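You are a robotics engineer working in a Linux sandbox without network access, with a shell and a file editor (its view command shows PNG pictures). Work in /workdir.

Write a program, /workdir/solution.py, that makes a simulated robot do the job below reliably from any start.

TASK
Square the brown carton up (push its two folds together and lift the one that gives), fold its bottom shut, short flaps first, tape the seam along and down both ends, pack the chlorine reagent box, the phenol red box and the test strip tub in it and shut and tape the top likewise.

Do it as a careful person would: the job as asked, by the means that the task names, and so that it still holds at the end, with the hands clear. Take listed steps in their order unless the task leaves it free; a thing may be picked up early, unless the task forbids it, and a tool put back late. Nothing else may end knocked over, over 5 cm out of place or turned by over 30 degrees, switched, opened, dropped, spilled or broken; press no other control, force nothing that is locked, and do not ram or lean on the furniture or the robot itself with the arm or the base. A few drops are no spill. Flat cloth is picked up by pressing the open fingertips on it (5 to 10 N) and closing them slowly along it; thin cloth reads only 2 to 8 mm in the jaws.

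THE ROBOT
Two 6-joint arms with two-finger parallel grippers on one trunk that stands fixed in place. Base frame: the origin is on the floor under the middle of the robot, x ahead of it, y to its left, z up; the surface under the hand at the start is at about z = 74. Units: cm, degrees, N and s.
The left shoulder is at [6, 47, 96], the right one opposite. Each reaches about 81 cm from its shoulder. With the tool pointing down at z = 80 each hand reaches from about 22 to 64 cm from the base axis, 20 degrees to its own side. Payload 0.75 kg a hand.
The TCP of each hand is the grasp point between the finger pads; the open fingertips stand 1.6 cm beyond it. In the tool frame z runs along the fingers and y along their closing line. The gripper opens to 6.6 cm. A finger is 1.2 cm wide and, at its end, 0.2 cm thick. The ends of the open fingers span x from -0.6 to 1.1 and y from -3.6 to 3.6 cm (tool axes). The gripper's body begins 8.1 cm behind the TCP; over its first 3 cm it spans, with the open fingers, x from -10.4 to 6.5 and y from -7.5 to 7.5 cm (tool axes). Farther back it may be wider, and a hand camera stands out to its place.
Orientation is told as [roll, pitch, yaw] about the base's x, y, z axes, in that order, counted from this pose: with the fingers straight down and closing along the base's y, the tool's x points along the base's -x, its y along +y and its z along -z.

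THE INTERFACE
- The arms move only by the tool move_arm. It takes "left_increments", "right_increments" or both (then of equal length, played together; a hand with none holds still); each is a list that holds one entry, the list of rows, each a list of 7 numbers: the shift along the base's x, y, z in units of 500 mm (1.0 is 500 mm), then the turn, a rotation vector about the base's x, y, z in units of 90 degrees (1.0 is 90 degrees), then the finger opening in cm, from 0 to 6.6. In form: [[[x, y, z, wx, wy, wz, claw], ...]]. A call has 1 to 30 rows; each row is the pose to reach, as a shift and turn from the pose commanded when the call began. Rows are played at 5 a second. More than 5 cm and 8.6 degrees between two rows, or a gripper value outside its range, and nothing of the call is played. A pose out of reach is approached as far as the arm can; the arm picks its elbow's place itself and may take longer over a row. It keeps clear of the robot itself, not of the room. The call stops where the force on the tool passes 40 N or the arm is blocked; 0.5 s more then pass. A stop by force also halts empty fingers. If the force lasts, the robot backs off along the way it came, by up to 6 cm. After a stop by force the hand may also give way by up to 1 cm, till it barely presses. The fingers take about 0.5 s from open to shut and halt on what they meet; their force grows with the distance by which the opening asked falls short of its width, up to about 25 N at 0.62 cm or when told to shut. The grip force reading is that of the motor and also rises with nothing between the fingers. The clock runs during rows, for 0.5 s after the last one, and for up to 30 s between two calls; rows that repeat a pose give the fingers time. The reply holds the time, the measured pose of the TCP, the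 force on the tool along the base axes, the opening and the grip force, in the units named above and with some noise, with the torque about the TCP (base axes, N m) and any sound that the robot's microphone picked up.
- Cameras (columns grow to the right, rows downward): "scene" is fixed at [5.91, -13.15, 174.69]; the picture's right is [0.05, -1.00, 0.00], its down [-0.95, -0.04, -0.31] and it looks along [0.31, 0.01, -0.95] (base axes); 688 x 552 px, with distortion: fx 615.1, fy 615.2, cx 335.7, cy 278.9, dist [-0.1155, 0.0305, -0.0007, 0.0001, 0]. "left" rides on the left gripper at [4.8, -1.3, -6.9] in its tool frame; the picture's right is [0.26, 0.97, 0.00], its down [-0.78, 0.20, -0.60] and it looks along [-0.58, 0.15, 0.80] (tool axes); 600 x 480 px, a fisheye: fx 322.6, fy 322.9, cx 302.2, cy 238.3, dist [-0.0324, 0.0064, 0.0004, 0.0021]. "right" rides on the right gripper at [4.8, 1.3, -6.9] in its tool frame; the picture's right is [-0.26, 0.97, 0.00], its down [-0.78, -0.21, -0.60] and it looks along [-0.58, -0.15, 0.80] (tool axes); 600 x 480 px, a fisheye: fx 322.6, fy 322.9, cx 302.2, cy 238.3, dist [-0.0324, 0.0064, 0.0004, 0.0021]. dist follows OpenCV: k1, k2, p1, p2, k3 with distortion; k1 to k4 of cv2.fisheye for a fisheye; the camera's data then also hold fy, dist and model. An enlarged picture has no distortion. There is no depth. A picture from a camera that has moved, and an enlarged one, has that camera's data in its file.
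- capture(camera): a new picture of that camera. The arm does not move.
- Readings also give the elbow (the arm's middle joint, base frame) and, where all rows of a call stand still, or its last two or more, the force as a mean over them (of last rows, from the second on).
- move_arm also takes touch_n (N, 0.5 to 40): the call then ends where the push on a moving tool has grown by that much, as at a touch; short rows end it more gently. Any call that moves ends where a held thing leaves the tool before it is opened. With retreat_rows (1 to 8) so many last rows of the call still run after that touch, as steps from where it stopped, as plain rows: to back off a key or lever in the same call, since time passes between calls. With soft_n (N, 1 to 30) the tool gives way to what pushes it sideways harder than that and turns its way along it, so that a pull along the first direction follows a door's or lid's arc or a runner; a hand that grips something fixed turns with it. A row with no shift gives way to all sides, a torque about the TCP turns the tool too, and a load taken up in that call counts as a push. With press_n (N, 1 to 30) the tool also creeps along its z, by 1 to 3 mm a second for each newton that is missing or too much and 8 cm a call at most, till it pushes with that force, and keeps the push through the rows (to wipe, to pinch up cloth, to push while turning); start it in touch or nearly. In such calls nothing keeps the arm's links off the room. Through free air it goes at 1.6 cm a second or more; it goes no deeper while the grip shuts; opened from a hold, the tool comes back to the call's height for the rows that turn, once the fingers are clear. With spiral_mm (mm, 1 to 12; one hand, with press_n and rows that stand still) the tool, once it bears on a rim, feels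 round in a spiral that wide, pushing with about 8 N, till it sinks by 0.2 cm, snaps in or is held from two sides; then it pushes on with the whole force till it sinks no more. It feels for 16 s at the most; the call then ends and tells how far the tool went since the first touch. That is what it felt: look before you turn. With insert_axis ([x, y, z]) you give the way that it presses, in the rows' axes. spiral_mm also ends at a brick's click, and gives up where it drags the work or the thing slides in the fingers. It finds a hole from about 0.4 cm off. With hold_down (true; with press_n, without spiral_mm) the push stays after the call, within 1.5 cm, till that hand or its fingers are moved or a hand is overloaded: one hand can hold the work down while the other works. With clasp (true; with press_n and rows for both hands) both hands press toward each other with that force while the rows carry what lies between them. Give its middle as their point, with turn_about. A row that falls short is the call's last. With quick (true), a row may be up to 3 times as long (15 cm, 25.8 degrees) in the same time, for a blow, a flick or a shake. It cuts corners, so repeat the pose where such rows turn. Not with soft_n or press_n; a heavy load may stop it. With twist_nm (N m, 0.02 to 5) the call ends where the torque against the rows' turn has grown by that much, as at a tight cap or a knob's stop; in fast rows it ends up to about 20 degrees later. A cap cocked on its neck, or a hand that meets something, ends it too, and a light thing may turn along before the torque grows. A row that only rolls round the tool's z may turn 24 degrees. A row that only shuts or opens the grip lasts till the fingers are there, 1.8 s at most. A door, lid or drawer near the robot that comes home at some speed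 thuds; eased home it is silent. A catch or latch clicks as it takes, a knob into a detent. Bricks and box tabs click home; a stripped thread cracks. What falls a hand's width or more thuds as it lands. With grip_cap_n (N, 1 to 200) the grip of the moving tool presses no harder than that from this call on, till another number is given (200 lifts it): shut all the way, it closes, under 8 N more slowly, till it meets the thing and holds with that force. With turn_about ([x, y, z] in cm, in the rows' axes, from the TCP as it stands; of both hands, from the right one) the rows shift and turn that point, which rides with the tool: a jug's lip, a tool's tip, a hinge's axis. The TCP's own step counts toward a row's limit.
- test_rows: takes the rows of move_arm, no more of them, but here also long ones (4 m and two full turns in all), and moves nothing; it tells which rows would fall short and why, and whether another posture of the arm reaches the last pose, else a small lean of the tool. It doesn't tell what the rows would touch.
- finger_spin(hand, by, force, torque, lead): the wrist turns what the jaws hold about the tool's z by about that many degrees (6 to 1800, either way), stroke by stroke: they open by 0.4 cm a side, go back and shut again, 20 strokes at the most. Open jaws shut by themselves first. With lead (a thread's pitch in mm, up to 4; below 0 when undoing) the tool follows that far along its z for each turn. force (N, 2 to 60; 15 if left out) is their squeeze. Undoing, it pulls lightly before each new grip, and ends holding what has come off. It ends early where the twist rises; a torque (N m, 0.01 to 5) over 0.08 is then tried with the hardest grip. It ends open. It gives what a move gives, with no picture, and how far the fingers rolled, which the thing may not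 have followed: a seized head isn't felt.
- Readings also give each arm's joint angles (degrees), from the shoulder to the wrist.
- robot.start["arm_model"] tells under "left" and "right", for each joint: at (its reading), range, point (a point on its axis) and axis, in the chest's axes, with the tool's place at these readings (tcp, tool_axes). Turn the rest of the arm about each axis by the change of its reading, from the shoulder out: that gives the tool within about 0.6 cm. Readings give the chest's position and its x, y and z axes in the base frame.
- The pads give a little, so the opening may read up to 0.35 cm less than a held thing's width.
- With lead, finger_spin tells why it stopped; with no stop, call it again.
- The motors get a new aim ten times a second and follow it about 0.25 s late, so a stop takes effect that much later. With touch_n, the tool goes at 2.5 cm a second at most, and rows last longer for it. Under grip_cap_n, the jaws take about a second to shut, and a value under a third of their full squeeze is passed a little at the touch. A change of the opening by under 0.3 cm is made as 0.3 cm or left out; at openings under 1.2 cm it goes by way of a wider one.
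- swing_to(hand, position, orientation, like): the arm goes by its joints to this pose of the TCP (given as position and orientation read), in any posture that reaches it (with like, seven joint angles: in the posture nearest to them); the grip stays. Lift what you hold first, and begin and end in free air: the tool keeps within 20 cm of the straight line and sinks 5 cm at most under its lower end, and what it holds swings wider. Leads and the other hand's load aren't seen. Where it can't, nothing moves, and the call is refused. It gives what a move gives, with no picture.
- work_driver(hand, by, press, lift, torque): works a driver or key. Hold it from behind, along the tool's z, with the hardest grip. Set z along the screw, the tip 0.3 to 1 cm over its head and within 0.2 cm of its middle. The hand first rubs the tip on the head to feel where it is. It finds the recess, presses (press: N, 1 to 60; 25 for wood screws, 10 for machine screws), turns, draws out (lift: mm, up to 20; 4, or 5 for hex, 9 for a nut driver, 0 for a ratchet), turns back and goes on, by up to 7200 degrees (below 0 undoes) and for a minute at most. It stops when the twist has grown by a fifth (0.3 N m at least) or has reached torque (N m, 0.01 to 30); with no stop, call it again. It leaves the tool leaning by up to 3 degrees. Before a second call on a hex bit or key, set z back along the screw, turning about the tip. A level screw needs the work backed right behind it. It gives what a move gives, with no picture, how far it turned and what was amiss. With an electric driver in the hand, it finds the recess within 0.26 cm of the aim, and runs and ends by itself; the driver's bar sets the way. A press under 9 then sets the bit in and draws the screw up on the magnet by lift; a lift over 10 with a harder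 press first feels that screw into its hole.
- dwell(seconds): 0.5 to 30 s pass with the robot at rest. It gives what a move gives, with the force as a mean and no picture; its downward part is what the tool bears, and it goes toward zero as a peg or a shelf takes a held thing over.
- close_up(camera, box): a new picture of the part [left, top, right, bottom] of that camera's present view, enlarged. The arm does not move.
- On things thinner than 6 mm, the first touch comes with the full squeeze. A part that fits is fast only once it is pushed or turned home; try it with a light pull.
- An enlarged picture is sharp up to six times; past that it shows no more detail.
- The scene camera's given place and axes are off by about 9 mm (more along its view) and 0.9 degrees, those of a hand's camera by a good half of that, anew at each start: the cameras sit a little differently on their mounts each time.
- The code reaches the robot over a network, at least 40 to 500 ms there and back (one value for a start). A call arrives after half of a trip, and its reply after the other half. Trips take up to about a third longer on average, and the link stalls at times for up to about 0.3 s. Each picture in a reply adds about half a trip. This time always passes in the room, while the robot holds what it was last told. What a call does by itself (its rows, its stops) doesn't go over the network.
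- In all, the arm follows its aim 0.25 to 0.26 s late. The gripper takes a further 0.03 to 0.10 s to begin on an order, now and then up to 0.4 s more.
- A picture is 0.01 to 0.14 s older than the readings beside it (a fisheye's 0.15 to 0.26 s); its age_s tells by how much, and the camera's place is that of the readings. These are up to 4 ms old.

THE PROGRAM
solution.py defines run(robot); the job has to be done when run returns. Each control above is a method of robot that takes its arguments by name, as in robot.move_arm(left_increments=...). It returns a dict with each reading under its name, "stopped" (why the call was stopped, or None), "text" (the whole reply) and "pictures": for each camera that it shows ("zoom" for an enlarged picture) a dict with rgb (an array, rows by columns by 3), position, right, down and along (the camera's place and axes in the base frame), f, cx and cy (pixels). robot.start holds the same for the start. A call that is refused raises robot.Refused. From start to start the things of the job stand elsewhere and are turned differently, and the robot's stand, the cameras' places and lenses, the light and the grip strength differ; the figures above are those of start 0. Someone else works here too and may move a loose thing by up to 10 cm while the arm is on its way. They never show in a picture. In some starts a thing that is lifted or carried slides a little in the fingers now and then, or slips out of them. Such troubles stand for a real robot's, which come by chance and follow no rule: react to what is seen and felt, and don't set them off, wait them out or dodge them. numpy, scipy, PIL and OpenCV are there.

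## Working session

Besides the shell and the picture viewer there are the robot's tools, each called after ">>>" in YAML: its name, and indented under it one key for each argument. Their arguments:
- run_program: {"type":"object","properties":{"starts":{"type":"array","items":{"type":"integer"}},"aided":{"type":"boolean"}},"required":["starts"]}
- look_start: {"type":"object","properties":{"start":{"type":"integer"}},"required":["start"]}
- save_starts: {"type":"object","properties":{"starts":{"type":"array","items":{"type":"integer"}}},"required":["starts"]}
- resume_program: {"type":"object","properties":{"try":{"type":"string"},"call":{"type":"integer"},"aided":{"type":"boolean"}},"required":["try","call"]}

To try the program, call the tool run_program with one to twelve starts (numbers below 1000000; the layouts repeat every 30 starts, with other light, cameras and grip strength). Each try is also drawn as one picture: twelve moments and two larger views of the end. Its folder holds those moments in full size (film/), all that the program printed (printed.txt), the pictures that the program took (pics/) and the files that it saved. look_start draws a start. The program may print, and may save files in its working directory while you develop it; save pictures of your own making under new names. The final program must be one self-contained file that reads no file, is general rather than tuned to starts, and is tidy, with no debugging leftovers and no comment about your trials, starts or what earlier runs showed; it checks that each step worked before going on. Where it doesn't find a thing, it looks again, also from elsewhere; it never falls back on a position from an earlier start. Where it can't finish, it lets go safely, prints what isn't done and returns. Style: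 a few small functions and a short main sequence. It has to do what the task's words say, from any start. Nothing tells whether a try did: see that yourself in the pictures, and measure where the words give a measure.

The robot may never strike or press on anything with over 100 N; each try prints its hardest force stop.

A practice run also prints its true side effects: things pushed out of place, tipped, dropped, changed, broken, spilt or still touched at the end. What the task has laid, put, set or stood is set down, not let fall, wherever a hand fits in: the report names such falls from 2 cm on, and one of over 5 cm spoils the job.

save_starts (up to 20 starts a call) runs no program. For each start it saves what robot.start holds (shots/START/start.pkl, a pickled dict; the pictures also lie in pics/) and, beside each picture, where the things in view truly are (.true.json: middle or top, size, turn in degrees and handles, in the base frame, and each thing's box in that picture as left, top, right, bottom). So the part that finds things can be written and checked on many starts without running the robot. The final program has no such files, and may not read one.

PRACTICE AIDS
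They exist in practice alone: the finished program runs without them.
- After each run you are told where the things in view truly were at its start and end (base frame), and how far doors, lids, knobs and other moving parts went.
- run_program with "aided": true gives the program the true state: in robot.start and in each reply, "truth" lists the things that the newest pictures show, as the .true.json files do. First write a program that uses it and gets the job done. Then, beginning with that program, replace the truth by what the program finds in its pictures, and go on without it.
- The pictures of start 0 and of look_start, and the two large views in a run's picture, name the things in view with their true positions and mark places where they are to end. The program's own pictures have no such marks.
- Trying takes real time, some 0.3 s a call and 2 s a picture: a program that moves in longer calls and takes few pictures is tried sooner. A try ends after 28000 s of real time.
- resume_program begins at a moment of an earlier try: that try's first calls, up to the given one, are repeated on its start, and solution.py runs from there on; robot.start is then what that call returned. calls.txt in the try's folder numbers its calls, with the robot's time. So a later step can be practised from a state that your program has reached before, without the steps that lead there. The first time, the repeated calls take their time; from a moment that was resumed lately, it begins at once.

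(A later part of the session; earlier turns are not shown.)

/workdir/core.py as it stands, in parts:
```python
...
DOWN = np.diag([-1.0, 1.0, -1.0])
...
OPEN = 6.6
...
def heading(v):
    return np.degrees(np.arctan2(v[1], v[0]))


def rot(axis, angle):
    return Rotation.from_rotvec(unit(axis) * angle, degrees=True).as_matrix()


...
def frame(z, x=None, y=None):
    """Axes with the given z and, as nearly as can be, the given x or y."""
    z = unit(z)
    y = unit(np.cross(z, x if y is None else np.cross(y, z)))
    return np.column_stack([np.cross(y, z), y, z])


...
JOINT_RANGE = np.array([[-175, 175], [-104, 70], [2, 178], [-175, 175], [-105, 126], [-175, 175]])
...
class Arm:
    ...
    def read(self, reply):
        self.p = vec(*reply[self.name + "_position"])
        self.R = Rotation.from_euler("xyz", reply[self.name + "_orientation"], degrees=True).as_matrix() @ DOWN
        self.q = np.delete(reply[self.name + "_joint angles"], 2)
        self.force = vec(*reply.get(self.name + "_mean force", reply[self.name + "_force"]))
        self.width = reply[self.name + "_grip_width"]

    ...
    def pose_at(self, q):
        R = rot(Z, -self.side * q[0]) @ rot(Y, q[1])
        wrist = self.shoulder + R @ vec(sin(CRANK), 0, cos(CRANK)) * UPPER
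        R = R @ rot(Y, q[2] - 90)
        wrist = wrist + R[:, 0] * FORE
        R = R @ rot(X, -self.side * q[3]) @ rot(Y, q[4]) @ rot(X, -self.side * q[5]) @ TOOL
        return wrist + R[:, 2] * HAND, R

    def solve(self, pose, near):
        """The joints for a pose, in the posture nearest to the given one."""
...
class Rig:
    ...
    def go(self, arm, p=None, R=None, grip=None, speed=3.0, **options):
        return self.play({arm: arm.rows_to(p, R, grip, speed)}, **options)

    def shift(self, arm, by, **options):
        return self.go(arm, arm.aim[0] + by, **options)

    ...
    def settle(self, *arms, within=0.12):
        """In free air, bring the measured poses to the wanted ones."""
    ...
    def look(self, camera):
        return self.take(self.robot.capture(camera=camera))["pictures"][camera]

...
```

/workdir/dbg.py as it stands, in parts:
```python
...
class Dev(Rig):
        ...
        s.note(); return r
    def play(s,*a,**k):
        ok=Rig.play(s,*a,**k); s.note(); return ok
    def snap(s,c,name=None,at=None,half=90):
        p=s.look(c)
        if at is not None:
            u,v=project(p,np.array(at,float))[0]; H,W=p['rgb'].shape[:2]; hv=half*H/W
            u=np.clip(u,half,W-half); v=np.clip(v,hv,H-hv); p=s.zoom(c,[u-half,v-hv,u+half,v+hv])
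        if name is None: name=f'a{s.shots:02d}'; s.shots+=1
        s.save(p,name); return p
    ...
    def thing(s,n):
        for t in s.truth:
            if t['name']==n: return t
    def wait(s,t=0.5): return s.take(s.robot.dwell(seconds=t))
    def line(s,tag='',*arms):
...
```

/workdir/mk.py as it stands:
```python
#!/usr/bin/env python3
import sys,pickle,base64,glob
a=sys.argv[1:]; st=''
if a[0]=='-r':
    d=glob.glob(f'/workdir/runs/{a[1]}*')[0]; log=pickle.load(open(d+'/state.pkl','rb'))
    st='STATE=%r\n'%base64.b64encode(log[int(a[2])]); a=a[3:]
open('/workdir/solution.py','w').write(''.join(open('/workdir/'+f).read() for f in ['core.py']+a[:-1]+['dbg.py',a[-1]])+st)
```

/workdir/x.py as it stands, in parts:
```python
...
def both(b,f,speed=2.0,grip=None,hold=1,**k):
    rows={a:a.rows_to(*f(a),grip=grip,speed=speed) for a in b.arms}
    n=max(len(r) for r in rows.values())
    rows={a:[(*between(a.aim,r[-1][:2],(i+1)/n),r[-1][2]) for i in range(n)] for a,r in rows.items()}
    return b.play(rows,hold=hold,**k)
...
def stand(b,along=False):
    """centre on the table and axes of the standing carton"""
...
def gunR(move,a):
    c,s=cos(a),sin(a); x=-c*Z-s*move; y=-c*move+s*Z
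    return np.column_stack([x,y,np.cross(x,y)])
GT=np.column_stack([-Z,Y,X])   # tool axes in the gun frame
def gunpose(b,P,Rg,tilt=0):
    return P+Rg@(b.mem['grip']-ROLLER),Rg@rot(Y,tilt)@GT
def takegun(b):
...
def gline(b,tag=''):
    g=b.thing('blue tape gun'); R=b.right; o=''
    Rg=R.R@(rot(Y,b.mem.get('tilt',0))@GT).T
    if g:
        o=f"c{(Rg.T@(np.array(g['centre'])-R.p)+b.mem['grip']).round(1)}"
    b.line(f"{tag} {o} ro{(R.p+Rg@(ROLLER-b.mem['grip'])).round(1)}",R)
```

View /workdir/runs/044_start12/film.png

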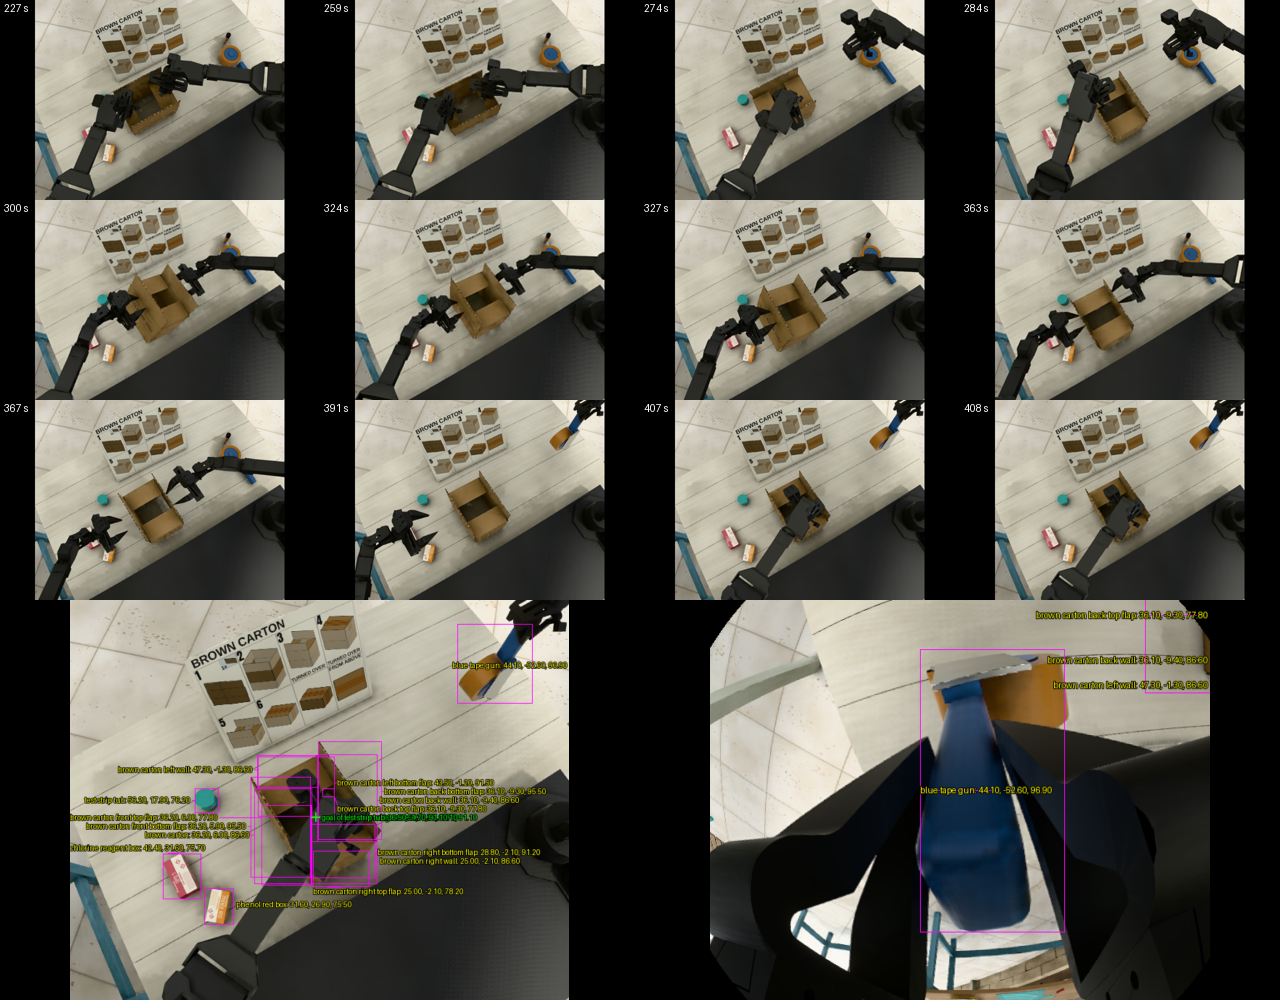

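```bash
cd /workdir; cat > e32.py <<'EOF'
def main(b,L,R):
    b.look('scene')
    M,Rz=stand(b,True); w,u,_=Rz.T; print(M,heading(w))
    def pose(a,d,h,dip=40):
        Q=Rz@rot(X,a.side*dip)@frame(-a.side*Y,x=-Z)
        return M+u*a.side*(7.85-d)+Z*(17.7+h)-Q@[0.2,0,1.6],Q
    both(b,lambda a:pose(a,-8,12),speed=3,grip=5)
    f,g=R,L
    both(b,lambda a:pose(a,-2.5,4.6 if a is f else 3.0),speed=3); b.settle(L,R)
    for d,h,e in [(0.3,4.6,0.3),(1.5,4.5,1),(3,4.3,1.7),(4.3,3.8,2),(5,2.8,1.7),(5.2,1.5,1),(5,-0.3,0.3)]:
        both(b,lambda a:pose(a,d,h) if a is f else pose(a,e,3),speed=1); b.line(f'{d},{h}',L,R)
    b.go(g,*pose(g,-0.5,4.6),speed=1)
    for d,h in [(1.5,4.5),(3,4.3),(4.3,3.8),(5,2.8),(5.2,1.5),(5,-0.1)]:
        b.go(g,*pose(g,d,h),speed=1,hold=1); b.line(f'{d},{h}',L,R)
    b.snap('scene')
EOF
./mk.py -r 043 176 x.py e32.py
```

```text
(no output)
```

>>> resume_program:
  try: "043_start12"
  call: 176
  aided: true

```text
start 12: the program ran to its end; ended at 312 s after 20 calls; force stops 0; side effects: test carton front bottom is still touched; test carton back bottom is still touched; picture: runs/045_start12/film.png
truly, at the start (base frame, cm): brown carton middle [36.0, -4.1, 74.2], turned -78.0 degrees; chlorine reagent box middle [42.6, 20.5, 75.7], turned -34.0 degrees; brown carton inside top [31.6, -5.0, 81.8], turned -78.0 degrees; phenol red box middle [31.6, 26.9, 75.5], turned 141.0 degrees; test strip tub middle [55.7, 16.3, 76.2], turned -112.0 degrees; brown carton left bottom flap middle [26.9, -2.5, 74.8], turned to 0.0 degrees (shut 90.0, open 0.0); brown carton left top flap middle [43.5, 1.1, 74.8], turned to 0.0 degrees (shut 90.0, open 0.0); brown carton front bottom flap middle [27.3, -6.0, 74.2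], turned to 0.0 degrees (shut 90.0, open 0.0); brown carton left wall middle [35.2, -0.7, 74.8], turned to 2.0 degrees (shut 90.0, open 0.0); brown carton back bottom flap middle [30.5, -20.6, 75.1], turned to 0.0 degrees (shut 90.0, open 0.0); brown carton back wall middle [39.2, -18.7, 75.1], turned to 178.0 degrees (shut 90.0, open 0.0); brown carton front top flap middle [44.7, -2.2, 74.2], turned to 0.0 degrees (shut 90.0, open 0.0); brown carton back top flap middle [47.9, -16.8, 75.1], turned to 0.0 degrees (shut 90.0, open 0.0)
truly, at the end (base frame, cm): brown carton middle [36.7, 1.6, 86.6], turned -180.0 degrees; chlorine reagent box middle [42.4, 31.6, 75.7], turned 0.0 degrees; brown carton inside top [36.7, -6.2, 91.0], turned -180.0 degrees; phenol red box middle [31.6, 26.9, 75.5], turned 141.0 degrees; test strip tub middle [56.2, 17.9, 76.2], turned -106.0 degrees; brown carton front bottom flap middle [36.7, 1.3, 95.5], turned to 2.0 degrees (shut 90.0, open 0.0); brown carton back bottom flap middle [36.1, -10.0, 91.6], turned to 90.3 degrees (shut 90.0, open 0.0); brown carton right bottom flap middle [29.0, -6.4, 91.2], turned to 90.0 degrees (shut 90.0, open 0.0); brown carton left bottom flap middle [43.8, -6.0, 91.2], turned to 90.0 degrees (shut 90.0, open 0.0); brown carton back wall middle [36.1, -13.8, 86.5], turned to 92.6 degrees (shut 90.0, open 0.0); brown carton right wall middle [25.2, -6.2, 86.6], turned to 87.4 degrees (shut 90.0, open 0.0); brown carton left wall middle [47.6, -6.1, 86.6], turned to 87.4 degrees (shut 90.0, open 0.0); brown carton front top flap middle [36.7, 1.7, 77.8], turned to -1.4 degrees (shut 90.0, open 0.0); brown carton back top flap middle [36.1, -12.9, 77.7], turned to 12.4 degrees (shut 90.0, open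 0.0); brown carton right top flap middle [25.2, -6.1, 78.1], turned to 0.1 degrees (shut 90.0, open 0.0); leaflet middle [71.4, -14.1, 87.3], turned -91.0 degrees
truly, parts that move: brown carton left bottom flap turns from 90 (shut) to 0 (open) degrees: 0 at the start, 0 to 90.2 on the way, 90 at the end; brown carton left top flap turns from 90 (shut) to 0 (open) degrees: 0 at the start, 0 to 0.1 on the way, 0.1 at the end; brown carton front bottom flap turns from 90 (shut) to 0 (open) degrees: 0 at the start, 0 to 14.6 on the way, 2 at the end; brown carton left wall turns from 90 (shut) to 0 (open) degrees: 2 at the start, 2 to 87.5 on the way, 87.4 at the end; brown carton back bottom flap turns from 90 (shut) to 0 (open) degrees: 0 at the start, -0.6 to 90.3 on the way, 90.3 at the end; brown carton back wall turns from 90 (shut) to 0 (open) degrees: 178 at the start, 92.5 to 178 on the way, 92.6 at the end; brown carton front top flap turns from 90 (shut) to 0 (open) degrees: 0 at the start, -1.4 to 1.1 on the way, -1.4 at the end; brown carton back top flap turns from 90 (shut) to 0 (open) degrees: 0 at the start, 0 to 18.3 on the way, 12.4 at the end
[36.15 -1.35 74.  ] 1.797931856900519
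[182] 0.3,4.6 L[36.4 7.7 95.8] e[0.49 0.38 -0.06] F[-6 9 1] w5.04 R[36.7 -10.5 97.3] e[0.31 -0.49 -0.17] F[-6 -8 1] w5.0 C[36.3, 6.4, 86.6] y-178 t90 W=87 bb=4 bt=1 fb=4 lb=88 rb=88
[183] 1.5,4.5 L[37 7.5 95.8] e[1.05 0.88 -0.07] F[-5 12 0] w5.04 R[37.5 -10 97.2] e[1.1 -1.2 -0.21] F[-6 -11 2] w5.0 C[36.3, 6.4, 86.6] y-178 t90 W=87 bb=10 bt=1 fb=8 lb=88 rb=88
[184] 3,4.3 L[37.5 7.2 95.9] e[1.55 1.31 0.02] F[-6 14 2] w5.04 R[37.9 -8.8 97.3] e[1.58 -1.46 0.09] F[-4 -13 4] w5.0 C[36.2, 6.4, 86.6] y-178 t90 W=88 bb=24 bt=1 fb=12 lb=88 rb=88
[185] 4.3,3.8 L[37.8 7 96 ] e[1.82 1.43 0.11] F[-5 14 4] w5.04 R[37.9 -7.6 96.6] e[1.62 -1.58 -0.13] F[-4 -15 3] w5.0 C[36.2, 6.4, 86.6] y-178 t90 W=88 bb=42 bt=2 fb=14 lb=88 rb=88
[186] 5,2.8 L[37.4 7 96.1] e[1.52 1.15 0.21] F[7 1 1] w5.04 R[37.9 -6.8 95.8] e[1.64 -1.5 0.17] F[-5 -14 6] w5.02 C[36.2, 6.5, 86.6] y-178 t90 W=88 bb=59 fb=15 ft=1 lb=88 rb=89
[187] 5.2,1.5 L[37 7.3 96 ] e[1.11 0.75 0.11] F[7 -1 -1] w5.04 R[37.9 -6.3 94.8] e[1.64 -1.23 0.45] F[3 -8 9] w5.0 C[36.2, 6.6, 86.6] y-178 t90 W=88 bb=78 fb=12 ft=1 lb=88 rb=89
[188] 5,-0.3 L[36.2 7.5 95.9] e[0.37 0.17 0.04] F[7 -6 -2] w5.04 R[36.4 -4.9 94 ] e[0.17 0.44 1.43] F[2 1 14] w5.0 C[36.2, 6.1, 86.6] y-178 t90 W=88 bb=90 bt=4 fb=3 lb=90 rb=90
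[190] 1.5,4.5 L[36.4 6.3 97.3] e[0.44 0.22 -0.05] F[-5 7 0] w5.04 R[36.5 -4.9 93.9] e[0.21 0.4 1.34] F[2 2 16] w5.0 C[36.3, 5.2, 86.6] y-178 t90 W=88 bb=90 bt=10 fb=3 lb=90 rb=90
[191] 3,4.3 L[36.5 4.8 97.1] e[0.51 0.23 -0.04] F[-6 9 0] w5.04 R[36.4 -5 93.8] e[0.16 0.35 1.21] F[1 0 14] w5.0 C[36.3, 3.9, 86.6] y-178 t91 W=88 bb=90 bt=18 fb=4 ft=-1 lb=90 rb=90
[192] 4.3,3.8 L[36.8 3.8 96.6] e[0.75 0.46 -0.1 ] F[-6 11 0] w5.04 R[36.4 -5 93.6] e[0.18 0.26 0.97] F[-0 -1 12] w5.04 C[36.5, 3.0, 86.6] y-179 t91 W=88 bb=90 bt=14 fb=7 ft=-1 lb=90 rb=90
[193] 5,2.8 L[37 3.3 95.6] e[1.02 0.73 -0.12] F[-6 12 2] w5.04 R[36.5 -5.2 93.4] e[0.21 0.06 0.78] F[-1 -3 12] w5.04 C[36.5, 2.5, 86.6] y-179 t91 W=87 bb=90 bt=17 fb=8 ft=-1 lb=90 rb=90
[194] 5.2,1.5 L[36.7 2.9 94.3] e[0.7 0.5 -0.11] F[2 4 4] w5.04 R[36.5 -5.4 93.1] e[0.25 -0.05 0.56] F[-0 -1 10] w5.02 C[36.7, 1.7, 86.6] y-180 t91 W=87 bb=90 bt=12 fb=4 ft=-1 lb=90 rb=90
[195] 5,-0.1 L[36.6 3 92.6] e[0.54 0.36 -0.17] F[1 3 4] w5.04 R[36.5 -5.4 93.1] e[0.25 -0.07 0.52] F[0 -2 9] w5.02 C[36.7, 1.6, 86.6] y-180 t91 W=87 bb=90 bt=12 fb=2 ft=-1 lb=90 rb=90
```

```bash
cd /workdir; cat > e32.py <<'EOF'
def main(b,L,R):
    b.look('scene')
    M,Rz=stand(b,True); w,u,_=Rz.T; print(M,heading(w))
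    def pose(a,d,h,dip=45,half=3.3):
        Q=Rz@rot(X,a.side*dip)@frame(-a.side*Y,x=X*1)
        up=np.sign(Q[2,1])
        return M+u*a.side*(7.85-d)+Z*(17.9+h)-Q@[0.2,up*half,1.6],Q
    for a in b.arms: print(a.q,a.solve(pose(a,0,4),a.q))
    both(b,lambda a:pose(a,-8,12),speed=3,grip=OPEN)
    f,g=R,L
    both(b,lambda a:pose(a,-2.5,4.6 if a is f else 3.0),speed=3); b.settle(L,R)
    for d,h,e in [(0.3,4.6,0.3),(1.5,4.5,1),(3,4.3,1.7),(4.3,3.8,2),(5,2.8,1.7),(5,1.5,1),(4.7,0.2,0.3)]:
        both(b,lambda a:pose(a,d,h) if a is f else pose(a,e,3),speed=1); b.line(f'{d},{h}',L,R)
    b.go(g,*pose(g,0,4.6),speed=1)
    for d,h,e in [(1.5,4.5,1),(3,4.3,1.5),(4.3,3.8,1.7),(5,2.8,1.5),(5,1.5,1),(4.7,0.2,0.3)]:
        both(b,lambda a:pose(a,d,h) if a is g else pose(a,4.7+e,0.2),speed=1); b.line(f'{d},{h}',L,R)
    b.snap('scene'); b.wait(25); b.line('held')
    for k in ((3.5,2),(2,5),(-6,9)): both(b,lambda a:pose(a,*k),speed=1.5)
    b.look('scene'); b.line('free')
    b.go(L,[30,20,110],DOWN)
    takegun(b); b.snap('scene'); gline(b)
    M,Rz=stand(b,True); w,u,_=Rz.T; print(M,heading(w)); b.mem['M']=M,Rz
    Q=Rz@rot(Z,180)@DOWN
    b.go(L,M-w*5+Z*28,Q,OPEN); b.settle(L)
    for h in [3.5,2,1,0.2,-0.2]:
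        b.go(L,M-w*5+Z*(17.9+1.6+h),speed=1,hold=1); b.line(f'{h}',L)
    b.snap('scene'); b.snap('left')
EOF
./mk.py -r 043 176 x.py e32.py
```

```text
(no output)
```

>>> resume_program:
  try: "043_start12"
  call: 176
  aided: true

```text
start 12: the program crashed; ended at 361 s after 31 calls; force stops 0; side effects: none; picture: runs/046_start12/film.png
truly, at the start (base frame, cm): brown carton middle [36.0, -4.1, 74.2], turned -78.0 degrees; chlorine reagent box middle [42.6, 20.5, 75.7], turned -34.0 degrees; brown carton inside top [31.6, -5.0, 81.8], turned -78.0 degrees; phenol red box middle [31.6, 26.9, 75.5], turned 141.0 degrees; test strip tub middle [55.7, 16.3, 76.2], turned -112.0 degrees; brown carton left bottom flap middle [26.9, -2.5, 74.8], turned to 0.0 degrees (shut 90.0, open 0.0); brown carton left top flap middle [43.5, 1.1, 74.8], turned to 0.0 degrees (shut 90.0, open 0.0); brown carton front bottom flap middle [27.3, -6.0, 74.2], turned to 0.0 degrees (shut 90.0, open 0.0); brown carton left wall middle [35.2, -0.7, 74.8], turned to 2.0 degrees (shut 90.0, open 0.0); brown carton back bottom flap middle [30.5, -20.6, 75.1], turned to 0.0 degrees (shut 90.0, open 0.0); brown carton back wall middle [39.2, -18.7, 75.1], turned to 178.0 degrees (shut 90.0, open 0.0); brown carton front top flap middle [44.7, -2.2, 74.2], turned to 0.0 degrees (shut 90.0, open 0.0); brown carton back top flap middle [47.9, -16.8, 75.1], turned to 0.0 degrees (shut 90.0, open 0.0)
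truly, at the end (base frame, cm): brown carton middle [38.0, 8.6, 86.6], turned 178.0 degrees; chlorine reagent box middle [42.4, 31.6, 75.7], turned 0.0 degrees; brown carton inside top [37.7, 0.9, 91.1], turned 178.0 degrees; phenol red box middle [31.6, 26.9, 75.5], turned 141.0 degrees; test strip tub middle [56.2, 17.9, 76.2], turned -106.0 degrees; brown carton front bottom flap middle [38.0, 8.2, 95.5], turned to 5.5 degrees (shut 90.0, open 0.0); blue tape gun middle [40.7, -52.0, 76.9], turned -1.0 degrees; brown carton right bottom flap middle [30.0, 1.0, 91.5], turned to 87.8 degrees (shut 90.0, open 0.0); brown carton left bottom flap middle [44.7, 0.8, 91.5], turned to 87.6 degrees (shut 90.0, open 0.0); brown carton right wall middle [26.2, 1.3, 86.6], turned to 87.4 degrees (shut 90.0, open 0.0); brown carton back bottom flap middle [36.8, -6.7, 95.5], turned to 1.5 degrees (shut 90.0, open 0.0); brown carton front top flap middle [38.0, 8.7, 77.8], turned to -1.2 degrees (shut 90.0, open 0.0); brown carton left wall middle [48.6, 0.5, 86.6], turned to 87.4 degrees (shut 90.0, open 0.0); brown carton back wall middle [36.8, -6.7, 86.6], turned to 92.6 degrees (shut 90.0, open 0.0); brown carton right top flap middle [26.2, 1.4, 78.2], turned to -0.0 degrees (shut 90.0, open 0.0)
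truly, parts that move: brown carton left bottom flap turns from 90 (shut) to 0 (open) degrees: 0 at the start, 0 to 87.6 on the way, 87.6 at the end; brown carton left top flap turns from 90 (shut) to 0 (open) degrees: 0 at the start, 0 to 0.1 on the way, 0.1 at the end; brown carton front bottom flap turns from 90 (shut) to 0 (open) degrees: 0 at the start, 0 to 11.9 on the way, 5.5 at the end; brown carton left wall turns from 90 (shut) to 0 (open) degrees: 2 at the start, 2 to 87.5 on the way, 87.4 at the end; brown carton back bottom flap turns from 90 (shut) to 0 (open) degrees: 0 at the start, -0.6 to 7.4 on the way, 1.5 at the end; brown carton back wall turns from 90 (shut) to 0 (open) degrees: 178 at the start, 92.5 to 178 on the way, 92.6 at the end; brown carton front top flap turns from 90 (shut) to 0 (open) degrees: 0 at the start, -3.4 to 0.6 on the way, -1.2 at the end; brown carton back top flap turns from 90 (shut) to 0 (open) degrees: 0 at the start, -1 to 2.4 on the way, 1.7 at the end
.4, 86.9] y-179 t91 W=87 bb=2 bt=-1 fb=3 lb=88 rb=88
[192] 1.5,4.5 L[35.7 10.8 98.1] e[0.1 2.32 2.93] F[-4 10 1] R[35.9 -10.5 91.4] e[-0.25 -3.49 0.55] F[-6 -10 1] C[37.1, 8.9, 86.6] y180 t90 W=88 bb=2 fb=12 lb=88 rb=88
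[193] 3,4.3 L[35.1 8.6 98 ] e[-0.58 1.62 2.99] F[-6 6 -1] R[35.5 -9.5 91.5] e[-0.63 -3.02 0.63] F[-5 -6 2] C[37.7, 9.8, 86.6] y177 t90 W=88 bb=2 fb=3 lb=88 rb=88
[194] 4.3,3.8 L[35.9 8.2 97.4] e[0.18 2.52 2.93] F[-5 9 1] R[35.7 -9.6 91.6] e[-0.36 -3.3 0.65] F[-6 -9 2] C[37.9, 9.7, 86.6] y177 t90 W=87 bb=2 fb=7 lb=88 rb=88
[195] 5,2.8 L[36.3 7.6 96.6] e[0.54 2.69 3.14] F[-2 9 2] R[36.2 -10.1 91.6] e[0.13 -3.64 0.67] F[8 0 -2] C[38.1, 9.2, 86.6] y178 t90 W=87 bb=2 fb=8 lb=88 rb=88
[196] 5,1.5 L[36 7.6 95.4] e[0.26 2.63 3.19] F[3 3 5] R[36.1 -10.4 91.6] e[0 -3.45 0.67] F[8 3 -4] C[38.0, 8.9, 86.6] y178 t90 W=87 bb=2 bt=1 fb=6 ft=-1 lb=88 rb=88
[197] 4.7,0.2 L[35.9 7.3 95.1] e[0.17 2.08 4.22] F[3 2 12] R[35.9 -10.9 91.7] e[-0.27 -3.19 0.82] F[8 5 -3] C[38.0, 8.5, 86.6] y178 t90 W=87 bb=2 bt=2 fb=6 ft=-3 lb=88 rb=88
[199] held C[38.0, 8.5, 86.6] y178 t90 W=87 bb=2 bt=2 fb=6 ft=-3 lb=88 rb=88
[203] free C[38.0, 8.6, 86.6] y178 t90 W=87 bb=2 bt=2 fb=6 ft=-1 lb=88 rb=88
Traceback (most recent call last):
  File "solution.py", line 388, in run
    try: main(b,b.left,b.right)
         ~~~~^^^^^^^^^^^^^^^^^^
  File "solution.py", line 410, in main
    takegun(b); b.snap('scene'); gline(b)
    ~~~~~~~^^^
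  File "solution.py", line 315, in takegun
    b.via(R,(P+Z*12,Rg@DOWN),(P+Z*3,)); b.go(R,P,speed=1,hold=1); b.settle(R)
    ~~~~~^^^^^^^^^^^^^^^^^^^^^^^^^^^^^
  File "solution.py", line 219, in via
    return self.play({arm: arm.rows_through(stations, speed)}, **options)
           ~~~~~~~~~^^^^^^^^^^^^^^^^^^^^^^^^^^^^^^^^^^^^^^^^^^^^^^^^^^^^^
  File "solution.py", line 353, in play
    ok=Rig.play(s,*a,**k); s.note(); return ok
  File "solution.py", line 205, in play
    if self.take(self.robot.move_arm(**call, **options))["stopped"]:
                 ~~~~~~~~~~~~~~~~~~~^^^^^^^^^^^^^^^^^^^
Refused: row 1 steps farther than a row can; nothing moved
```

```bash
cd /workdir; head -10 runs/046_start12/printed.txt; sed -n 1,40p runs/046_start12/calls.txt | tail -5 | cut -c1-200; tail -32 runs/046_start12/calls.txt | cut -c1-160 | head -12
```

```text
[36.15 -1.35 74.  ] 1.797931856900519
[ 53.   39.5  30.6   0.5 109.8  53.3] [  38.19   10.71  110.49   55.72   40.97 -178.05]
[26.5  3.3 87.7  0.1 88.3 26.4] [ 33.33  10.24 111.17  55.73  46.83 175.83]
[178] TEXT ['right hand out of reach, approached as far as the arm can: row 30 (row 30: joint 6 at its end (1 is at the shoulder); short by 0.3 cm and 5.0 degrees)']
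[180] TEXT ['left hand out of reach, approached as far as the arm can: row 3 (row 3: joint 6 at its end (1 is at the shoulder); short by 1.8 cm and 1.0 degrees)']
[184] 0.3,4.6 L[34.7 11 96 ] e[-0.86 1.4 2.27] F[-6 5 -0] R[35.5 -13.4 95.4] e[-0.82 -1.01 0.15] F[-5 -5 -0] C[36.2, 6.4, 86.6] y-178 t90 W=87 bt=2 fb=1 ft=-1 lb=88 rb=88
[185] 1.5,4.5 L[35 10.4 96 ] e[-0.66 1.45 2.26] F[-6 6 0] R[35.6 -12.5 95.3] e[-0.65 -1.33 0.08] F[-6 -5 1] C[36.3, 6.9, 86.6] y-178 t90 W=87 bt=1 fb=1 lb=88 rb=88
[186] TEXT ['right hand out of reach, approached as far as the arm can: row 1 (row 1: joint 6 at its end (1 is at the shoulder); short by 0.9 cm and 1.0 degrees)']
[186] 3,4.3 L[35.1 10.2 96 ] e[-0.52 1.96 2.25] F[-5 7 0] R[35.6 -12.5 95.3] e[-0.58 -2.82 0.28] F[-6 -6 2] C[36.5, 6.8, 86.6] y-179 t90 W=87 bb=1 bt=1 fb=2 lb=88 rb=88
[187] 4.3,3.8 L[35.3 10.2 96 ] e[-0.36 2.2 2.25] F[-6 9 0] R[36 -11.7 94.9] e[-0.2 -3.3 0.43] F[-5 -9 3] C[36.6, 7.2, 86.6] y-179 t90 W=87 bb=7 fb=7 lb=88 rb=88
36 50.4 s move_arm
37 51.5 s move_arm
38 52.7 s move_arm
39 53.8 s move_arm
40 54.0 s capture
175 283.4 s move_arm
176 283.6 s capture
177 284.0 s capture
178 290.9 s move_arm
179 292.0 s move_arm
180 293.3 s move_arm
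181 294.5 s move_arm
182 295.6 s move_arm
183 296.7 s move_arm
184 298.2 s move_arm
185 299.6 s move_arm
186 300.5 s move_arm
```

```bash
cd /workdir; sed -i 's/frame(-a.side\*Y,x=X\*1)/frame(-a.side*Y,x=-X)/' e32.py
python3 - <<'EOF'
s=open('/workdir/dbg.py').read()
s=s.replace("""    def play(s,*a,**k):
        ok=""","""    def play(s,*a,**k):
        for arm,rows in a[0].items():
            q=arm.joints
            for p,R,g in rows:
                q=arm.solve((p,R),q)
                if np.any(q<JOINT_RANGE[:,0]+1) or np.any(q>JOINT_RANGE[:,1]-1) or np.linalg.norm(arm.pose_at(q)[0]-p)>0.1:
                    raise Exception(f'unreachable {arm.name} {p} {q}')
        ok=""")
open('/workdir/dbg.py','w').write(s)
EOF
./mk.py -r 043 176 x.py e32.py
```

```text
(no output)
```

>>> resume_program:
  try: "043_start12"
  call: 176
  aided: true

```text
start 12: the program ran to its end; ended at 385 s after 49 calls; force stops 0; side effects: test carton back bottom is still touched; test carton front bottom is still touched; test gun is still touched; picture: runs/047_start12/film.png
truly, at the start (base frame, cm): brown carton middle [36.0, -4.1, 74.2], turned -78.0 degrees; chlorine reagent box middle [42.6, 20.5, 75.7], turned -34.0 degrees; brown carton inside top [31.6, -5.0, 81.8], turned -78.0 degrees; phenol red box middle [31.6, 26.9, 75.5], turned 141.0 degrees; test strip tub middle [55.7, 16.3, 76.2], turned -112.0 degrees; brown carton left bottom flap middle [26.9, -2.5, 74.8], turned to 0.0 degrees (shut 90.0, open 0.0); brown carton left top flap middle [43.5, 1.1, 74.8], turned to 0.0 degrees (shut 90.0, open 0.0); brown carton front bottom flap middle [27.3, -6.0, 74.2], turned to 0.0 degrees (shut 90.0, open 0.0); brown carton left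 wall middle [35.2, -0.7, 74.8], turned to 2.0 degrees (shut 90.0, open 0.0); brown carton back bottom flap middle [30.5, -20.6, 75.1], turned to 0.0 degrees (shut 90.0, open 0.0); brown carton back wall middle [39.2, -18.7, 75.1], turned to 178.0 degrees (shut 90.0, open 0.0); brown carton front top flap middle [44.7, -2.2, 74.2], turned to 0.0 degrees (shut 90.0, open 0.0); brown carton back top flap middle [47.9, -16.8, 75.1], turned to 0.0 degrees (shut 90.0, open 0.0)
truly, at the end (base frame, cm): brown carton middle [36.7, 6.4, 86.6], turned -180.0 degrees; chlorine reagent box middle [42.4, 31.6, 75.7], turned 0.0 degrees; brown carton inside top [36.8, -1.3, 91.1], turned -180.0 degrees; phenol red box middle [31.6, 26.9, 75.5], turned 141.0 degrees; test strip tub middle [56.2, 17.9, 76.2], turned -106.0 degrees; brown carton right bottom flap middle [29.2, -1.4, 91.4], turned to 89.1 degrees (shut 90.0, open 0.0); brown carton front bottom flap middle [36.8, 3.0, 93.5], turned to 62.2 degrees (shut 90.0, open 0.0); brown carton back bottom flap middle [36.4, -5.3, 92.8], turned to 72.7 degrees (shut 90.0, open 0.0); brown carton right wall middle [25.4, -1.4, 86.6], turned to 88.1 degrees (shut 90.0, open 0.0); brown carton left bottom flap middle [43.9, -1.1, 91.4], turned to 88.8 degrees (shut 90.0, open 0.0); brown carton back wall middle [36.4, -8.9, 86.6], turned to 91.9 degrees (shut 90.0, open 0.0); blue tape gun middle [43.8, -52.3, 97.0], turned -110.0 degrees; brown carton left wall middle [47.7, -1.2, 86.6], turned to 88.1 degrees (shut 90.0, open 0.0); brown carton right top flap middle [25.4, -1.3, 78.2], turned to -0.0 degrees (shut 90.0, open 0.0); brown carton front top flap middle [36.7, 6.4, 77.8], turned to 0.1 degrees (shut 90.0, open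 0.0); brown carton back top flap middle [36.4, -8.8, 77.8], turned to 2.1 degrees (shut 90.0, open 0.0)
truly, parts that move: brown carton left bottom flap turns from 90 (shut) to 0 (open) degrees: 0 at the start, 0 to 89.6 on the way, 88.8 at the end; brown carton left top flap turns from 90 (shut) to 0 (open) degrees: 0 at the start, 0 to 0.1 on the way, 0.1 at the end; brown carton front bottom flap turns from 90 (shut) to 0 (open) degrees: 0 at the start, 0 to 76.5 on the way, 62.2 at the end; brown carton left wall turns from 90 (shut) to 0 (open) degrees: 2 at the start, 2 to 88.1 on the way, 88.1 at the end; brown carton back bottom flap turns from 90 (shut) to 0 (open) degrees: 0 at the start, -0.6 to 89 on the way, 72.7 at the end; brown carton back wall turns from 90 (shut) to 0 (open) degrees: 178 at the start, 91.9 to 178 on the way, 91.9 at the end; brown carton front top flap turns from 90 (shut) to 0 (open) degrees: 0 at the start, -1.1 to 1.7 on the way, 0.1 at the end; brown carton back top flap turns from 90 (shut) to 0 (open) degrees: 0 at the start, -2 to 2.8 on the way, 2.1 at the end
, 6.6, 86.6] y-178 t90 W=88 bb=56 fb=14 lb=88 rb=89
[187] 5,1.5 L[37 9.7 93.7] e[1.01 0.72 0 ] F[8 -2 -2] R[37.9 -8.6 92.7] e[1.36 -0.89 0.54] F[4 -4 8] C[37.6, 6.6, 86.6] y-178 t90 W=88 bb=68 bt=1 fb=9 lb=88 rb=89
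[188] 4.7,0.2 L[36.4 9.9 93.7] e[0.42 0.26 -0.03] F[7 -5 -2] R[37.6 -8.4 91.7] e[1.07 -0.45 0.83] F[5 0 10] C[37.2, 6.4, 86.6] y-178 t90 W=88 bb=81 bt=2 fb=3 lb=89 rb=90
[190] 1.5,4.5 L[36.9 9.2 95.1] e[0.86 0.77 -0.07] F[-6 11 2] R[37.6 -7.8 91.3] e[1.09 -0.86 0.4 ] F[-6 -11 8] C[37.2, 6.7, 86.6] y-178 t90 W=87 bb=88 fb=12 ft=2 lb=90 rb=90
[191] 3,4.3 L[37.3 8.1 94.8] e[1.24 1.15 -0.16] F[-7 14 3] R[37.6 -7.5 91.3] e[1.14 -1.08 0.41] F[-6 -13 9] C[37.4, 6.9, 86.6] y-179 t90 W=87 bb=88 bt=-1 fb=28 ft=2 lb=90 rb=90
[192] 4.3,3.8 L[37.6 7 94.2] e[1.43 1.29 -0.27] F[-6 15 1] R[37.8 -7.4 91.3] e[1.25 -1.15 0.37] F[-6 -15 9] C[37.7, 7.0, 86.8] y-179 t91 W=87 bb=89 bt=-2 fb=44 ft=2 lb=90 rb=90
[193] 5,2.8 L[37.6 6 93.6] e[1.47 1.01 0.07] F[-4 11 3] R[37.8 -7.6 91.3] e[1.27 -1.18 0.4 ] F[8 -1 1] C[37.8, 6.8, 86.8] y-180 t91 W=87 bb=89 fb=56 ft=2 lb=90 rb=90
[194] 5,1.5 L[37.5 5.6 92.8] e[1.33 0.58 0.62] F[4 4 8] R[37.7 -7.8 91.3] e[1.14 -0.84 0.39] F[8 3 1] C[37.7, 6.7, 86.6] y-180 t90 W=87 bb=88 bt=2 fb=63 ft=1 lb=90 rb=90
[195] 4.7,0.2 L[37.3 5.4 92 ] e[1.19 0.17 1.05] F[3 1 10] R[37.4 -8.1 91.5] e[0.83 -0.41 0.58] F[8 6 0] C[37.6, 6.5, 86.6] y-180 t90 W=87 bb=86 bt=3 fb=71 lb=90 rb=90
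[197] held C[37.5, 6.5, 86.6] y-180 t90 W=87 bb=83 bt=2 fb=76 lb=90 rb=90
[201] free C[36.7, 6.4, 86.6] y-180 t90 W=88 bb=51 bt=2 fb=44 lb=88 rb=88
[214] c[-0.1 -0.4 -0.2] ro[43.8 -56 82.8] R[42.7 -53.6 108.8] e[0.01 0.11 -0.26] F[-7 1 -8] w2.17 C[36.7, 6.4, 86.6] y-180 t90 W=88 bb=51 fb=44 lb=88 rb=88
[36.55 -1.3  74.  ] 0.5138497163541302
[215] TEXT ['left hand out of reach, approached as far as the arm can: row 30 (row 30: the arm is stretched; short by 0.4 cm and 2.0 degrees)']
[219] 3.5 L[31.6 -1.2 97.6] e[0.04 0.12 0.64] F[10 -18 5] C[36.7, 6.4, 86.6] y-180 t90 W=88 bb=54 bt=2 fb=44 lb=88 rb=89
[220] 2 L[31.6 -1.2 96.6] e[0.06 0.14 1.14] F[9 -16 6] C[36.7, 6.4, 86.6] y-180 t90 W=88 bb=62 bt=2 fb=47 lb=88 rb=89
[221] 1 L[31.6 -1.2 96 ] e[0.06 0.14 1.53] F[-1 2 -1] C[36.7, 6.4, 86.6] y-180 t90 W=88 bb=66 bt=2 fb=53 lb=88 rb=89
[222] 0.2 L[31.7 -1.3 95.5] e[0.12 0.08 1.81] F[6 -12 8] C[36.7, 6.4, 86.6] y-180 t90 W=88 bb=71 bt=2 fb=59 lb=89 rb=89
[223] -0.2 L[31.7 -1.3 95.3] e[0.11 0.06 1.98] F[7 -12 10] C[36.7, 6.4, 86.6] y-180 t90 W=88 bb=73 bt=2 fb=62 lb=89 rb=89
```

```bash
cd /workdir; cat >> x.py <<'EOF'
def gmeas(b):
    """true gun centre in the frame of the wanted gun"""
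    g=b.thing('blue tape gun'); R=b.right; Rg=R.R@(rot(Y,b.mem.get('tilt',0))@GT).T
    c=Rg.T@(np.array(g['centre'])-R.p)+b.mem['grip']
    h=Rg.T@(np.array(g['handles'][0])-R.p)+b.mem['grip'] if 'handles' in g else None
    return c,h
def others(b):
    print([ {k:v for k,v in t.items() if k not in('box',)} for t in b.truth if not any(n in t['name'] for n in ('brown carton','box','tub','leaflet'))])
EOF
cat > e33.py <<'EOF'
def main(b,L,R):
    M,Rz=b.mem['M']; w,u,_=Rz.T; top=91.9
    for k in range(4):
        b.shift(L,-Z*0.6,hold=1); b.line('',L)
        if L.p[2]<93.9: break
    b.mem['tilt']=T=40
    def G(s,z,lean,y=0): return gunpose(b,M*[1,1,0]+w*s+u*y+Z*z,gunR(-w,lean),T)
    b.go(R,*G(17,95,0,-20),speed=2,hold=2); b.look('scene'); gline(b)
    b.go(R,hold=5,grip_cap_n=9); b.go(R,hold=5,grip_cap_n=200); b.look('scene'); gline(b); others(b)
    b.go(R,*G(15,90,10),speed=2); b.go(R,*G(14.5,87,10),hold=1); b.settle(R); b.snap('scene',at=[47,-1,92]); gline(b); b.snap('right'); b.snap('left')
    for s in (13.2,12.5,11.8,11.2):
        b.go(R,*G(s,87,10),hold=1,speed=1); gline(b,f's{s}')
    for z in (89,91):
        b.go(R,*G(11.2,z,10),hold=1,speed=0.7); gline(b,f'z{z}')
    b.snap('scene',at=[47,-1,92]); gline(b)
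    for s,z in ((11.3,92.2),(10.5,92.5),(8,92.3),(5.5,92.3)):
        b.go(R,*G(s,z,10),hold=1,speed=0.7); gline(b,f'{s},{z}')
    b.snap('scene',at=[47,-1,92]); gline(b); b.snap('right'); b.snap('left'); others(b)
    print(b.last['text'][-600:])
EOF
./mk.py -r 047 223 x.py e33.py
```

```text
(no output)
```

>>> resume_program:
  try: "047_start12"
  call: 223
  aided: true

```text
start 12: the program crashed; ended at 386 s after 2 calls; force stops 0; side effects: test carton back bottom is still touched; test carton front bottom is still touched; test gun is still touched; picture: runs/048_start12/film.png
truly, at the start (base frame, cm): brown carton middle [36.0, -4.1, 74.2], turned -78.0 degrees; chlorine reagent box middle [42.6, 20.5, 75.7], turned -34.0 degrees; brown carton inside top [31.6, -5.0, 81.8], turned -78.0 degrees; phenol red box middle [31.6, 26.9, 75.5], turned 141.0 degrees; test strip tub middle [55.7, 16.3, 76.2], turned -112.0 degrees; brown carton left bottom flap middle [26.9, -2.5, 74.8], turned to 0.0 degrees (shut 90.0, open 0.0); brown carton left top flap middle [43.5, 1.1, 74.8], turned to 0.0 degrees (shut 90.0, open 0.0); brown carton front bottom flap middle [27.3, -6.0, 74.2], turned to 0.0 degrees (shut 90.0, open 0.0); brown carton left wall middle [35.2, -0.7, 74.8], turned to 2.0 degrees (shut 90.0, open 0.0); brown carton back bottom flap middle [30.5, -20.6, 75.1], turned to 0.0 degrees (shut 90.0, open 0.0); brown carton back wall middle [39.2, -18.7, 75.1], turned to 178.0 degrees (shut 90.0, open 0.0); brown carton front top flap middle [44.7, -2.2, 74.2], turned to 0.0 degrees (shut 90.0, open 0.0); brown carton back top flap middle [47.9, -16.8, 75.1], turned to 0.0 degrees (shut 90.0, open 0.0)
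truly, at the end (base frame, cm): brown carton middle [36.7, 6.5, 86.6], turned -180.0 degrees; chlorine reagent box middle [42.4, 31.6, 75.7], turned 0.0 degrees; brown carton inside top [36.8, -1.2, 91.1], turned -180.0 degrees; phenol red box middle [31.6, 26.9, 75.5], turned 141.0 degrees; test strip tub middle [56.2, 17.9, 76.2], turned -106.0 degrees; brown carton right bottom flap middle [29.2, -1.3, 91.3], turned to 89.6 degrees (shut 90.0, open 0.0); brown carton front bottom flap middle [36.8, 2.7, 92.0], turned to 86.0 degrees (shut 90.0, open 0.0); brown carton back bottom flap middle [36.4, -5.0, 91.8], turned to 88.4 degrees (shut 90.0, open 0.0); brown carton right wall middle [25.4, -1.3, 86.6], turned to 88.1 degrees (shut 90.0, open 0.0); brown carton back wall middle [36.4, -8.9, 86.6], turned to 91.9 degrees (shut 90.0, open 0.0); brown carton left bottom flap middle [43.9, -1.0, 91.4], turned to 89.6 degrees (shut 90.0, open 0.0); blue tape gun middle [43.8, -52.3, 97.0], turned -110.0 degrees; brown carton right top flap middle [25.4, -1.2, 78.2], turned to -0.0 degrees (shut 90.0, open 0.0); brown carton left wall middle [47.7, -1.1, 86.6], turned to 88.1 degrees (shut 90.0, open 0.0); brown carton front top flap middle [36.7, 6.5, 77.8], turned to 0.8 degrees (shut 90.0, open 0.0); brown carton back top flap middle [36.4, -8.8, 77.8], turned to 1.4 degrees (shut 90.0, open 0.0)
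truly, parts that move: brown carton left bottom flap turns from 90 (shut) to 0 (open) degrees: 0 at the start, 0 to 89.6 on the way, 89.6 at the end; brown carton left top flap turns from 90 (shut) to 0 (open) degrees: 0 at the start, 0 to 0.1 on the way, 0.1 at the end; brown carton front bottom flap turns from 90 (shut) to 0 (open) degrees: 0 at the start, 0 to 86 on the way, 86 at the end; brown carton left wall turns from 90 (shut) to 0 (open) degrees: 2 at the start, 2 to 88.1 on the way, 88.1 at the end; brown carton back bottom flap turns from 90 (shut) to 0 (open) degrees: 0 at the start, -0.6 to 89 on the way, 88.4 at the end; brown carton back wall turns from 90 (shut) to 0 (open) degrees: 178 at the start, 91.9 to 178 on the way, 91.9 at the end; brown carton front top flap turns from 90 (shut) to 0 (open) degrees: 0 at the start, -1.1 to 1.7 on the way, 0.8 at the end; brown carton back top flap turns from 90 (shut) to 0 (open) degrees: 0 at the start, -2 to 2.8 on the way, 1.4 at the end
[224] L[31.7 -1.4 94.3] e[0.14 -0.03 1.59] F[2 -4 15] C[36.7, 6.5, 86.6] y-180 t90 W=88 bb=82 bt=2 fb=77 lb=89 rb=89
[225] L[31.7 -1.4 93.8] e[0.14 -0.08 1.65] F[1 -3 15] C[36.7, 6.5, 86.6] y-180 t90 W=88 bb=88 bt=1 fb=86 ft=1 lb=90 rb=90
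Traceback (most recent call last):
  File "solution.py", line 402, in run
    try: main(b,b.left,b.right)
         ~~~~^^^^^^^^^^^^^^^^^^
  File "solution.py", line 411, in main
    b.go(R,*G(17,95,0,-20),speed=2,hold=2); b.look('scene'); gline(b)
    ~~~~^^^^^^^^^^^^^^^^^^^^^^^^^^^^^^^^^^
  File "solution.py", line 213, in go
    return self.play({arm: arm.rows_to(p, R, grip, speed)}, **options)
           ~~~~~~~~~^^^^^^^^^^^^^^^^^^^^^^^^^^^^^^^^^^^^^^^^^^^^^^^^^^
  File "solution.py", line 366, in play
    raise Exception(f'unreachable {arm.name} {p} {q}')
Exception: unreachable right [ 50.07 -35.08 115.62] [  5.43  37.4   16.39  29.7  128.96  72.  ]
```

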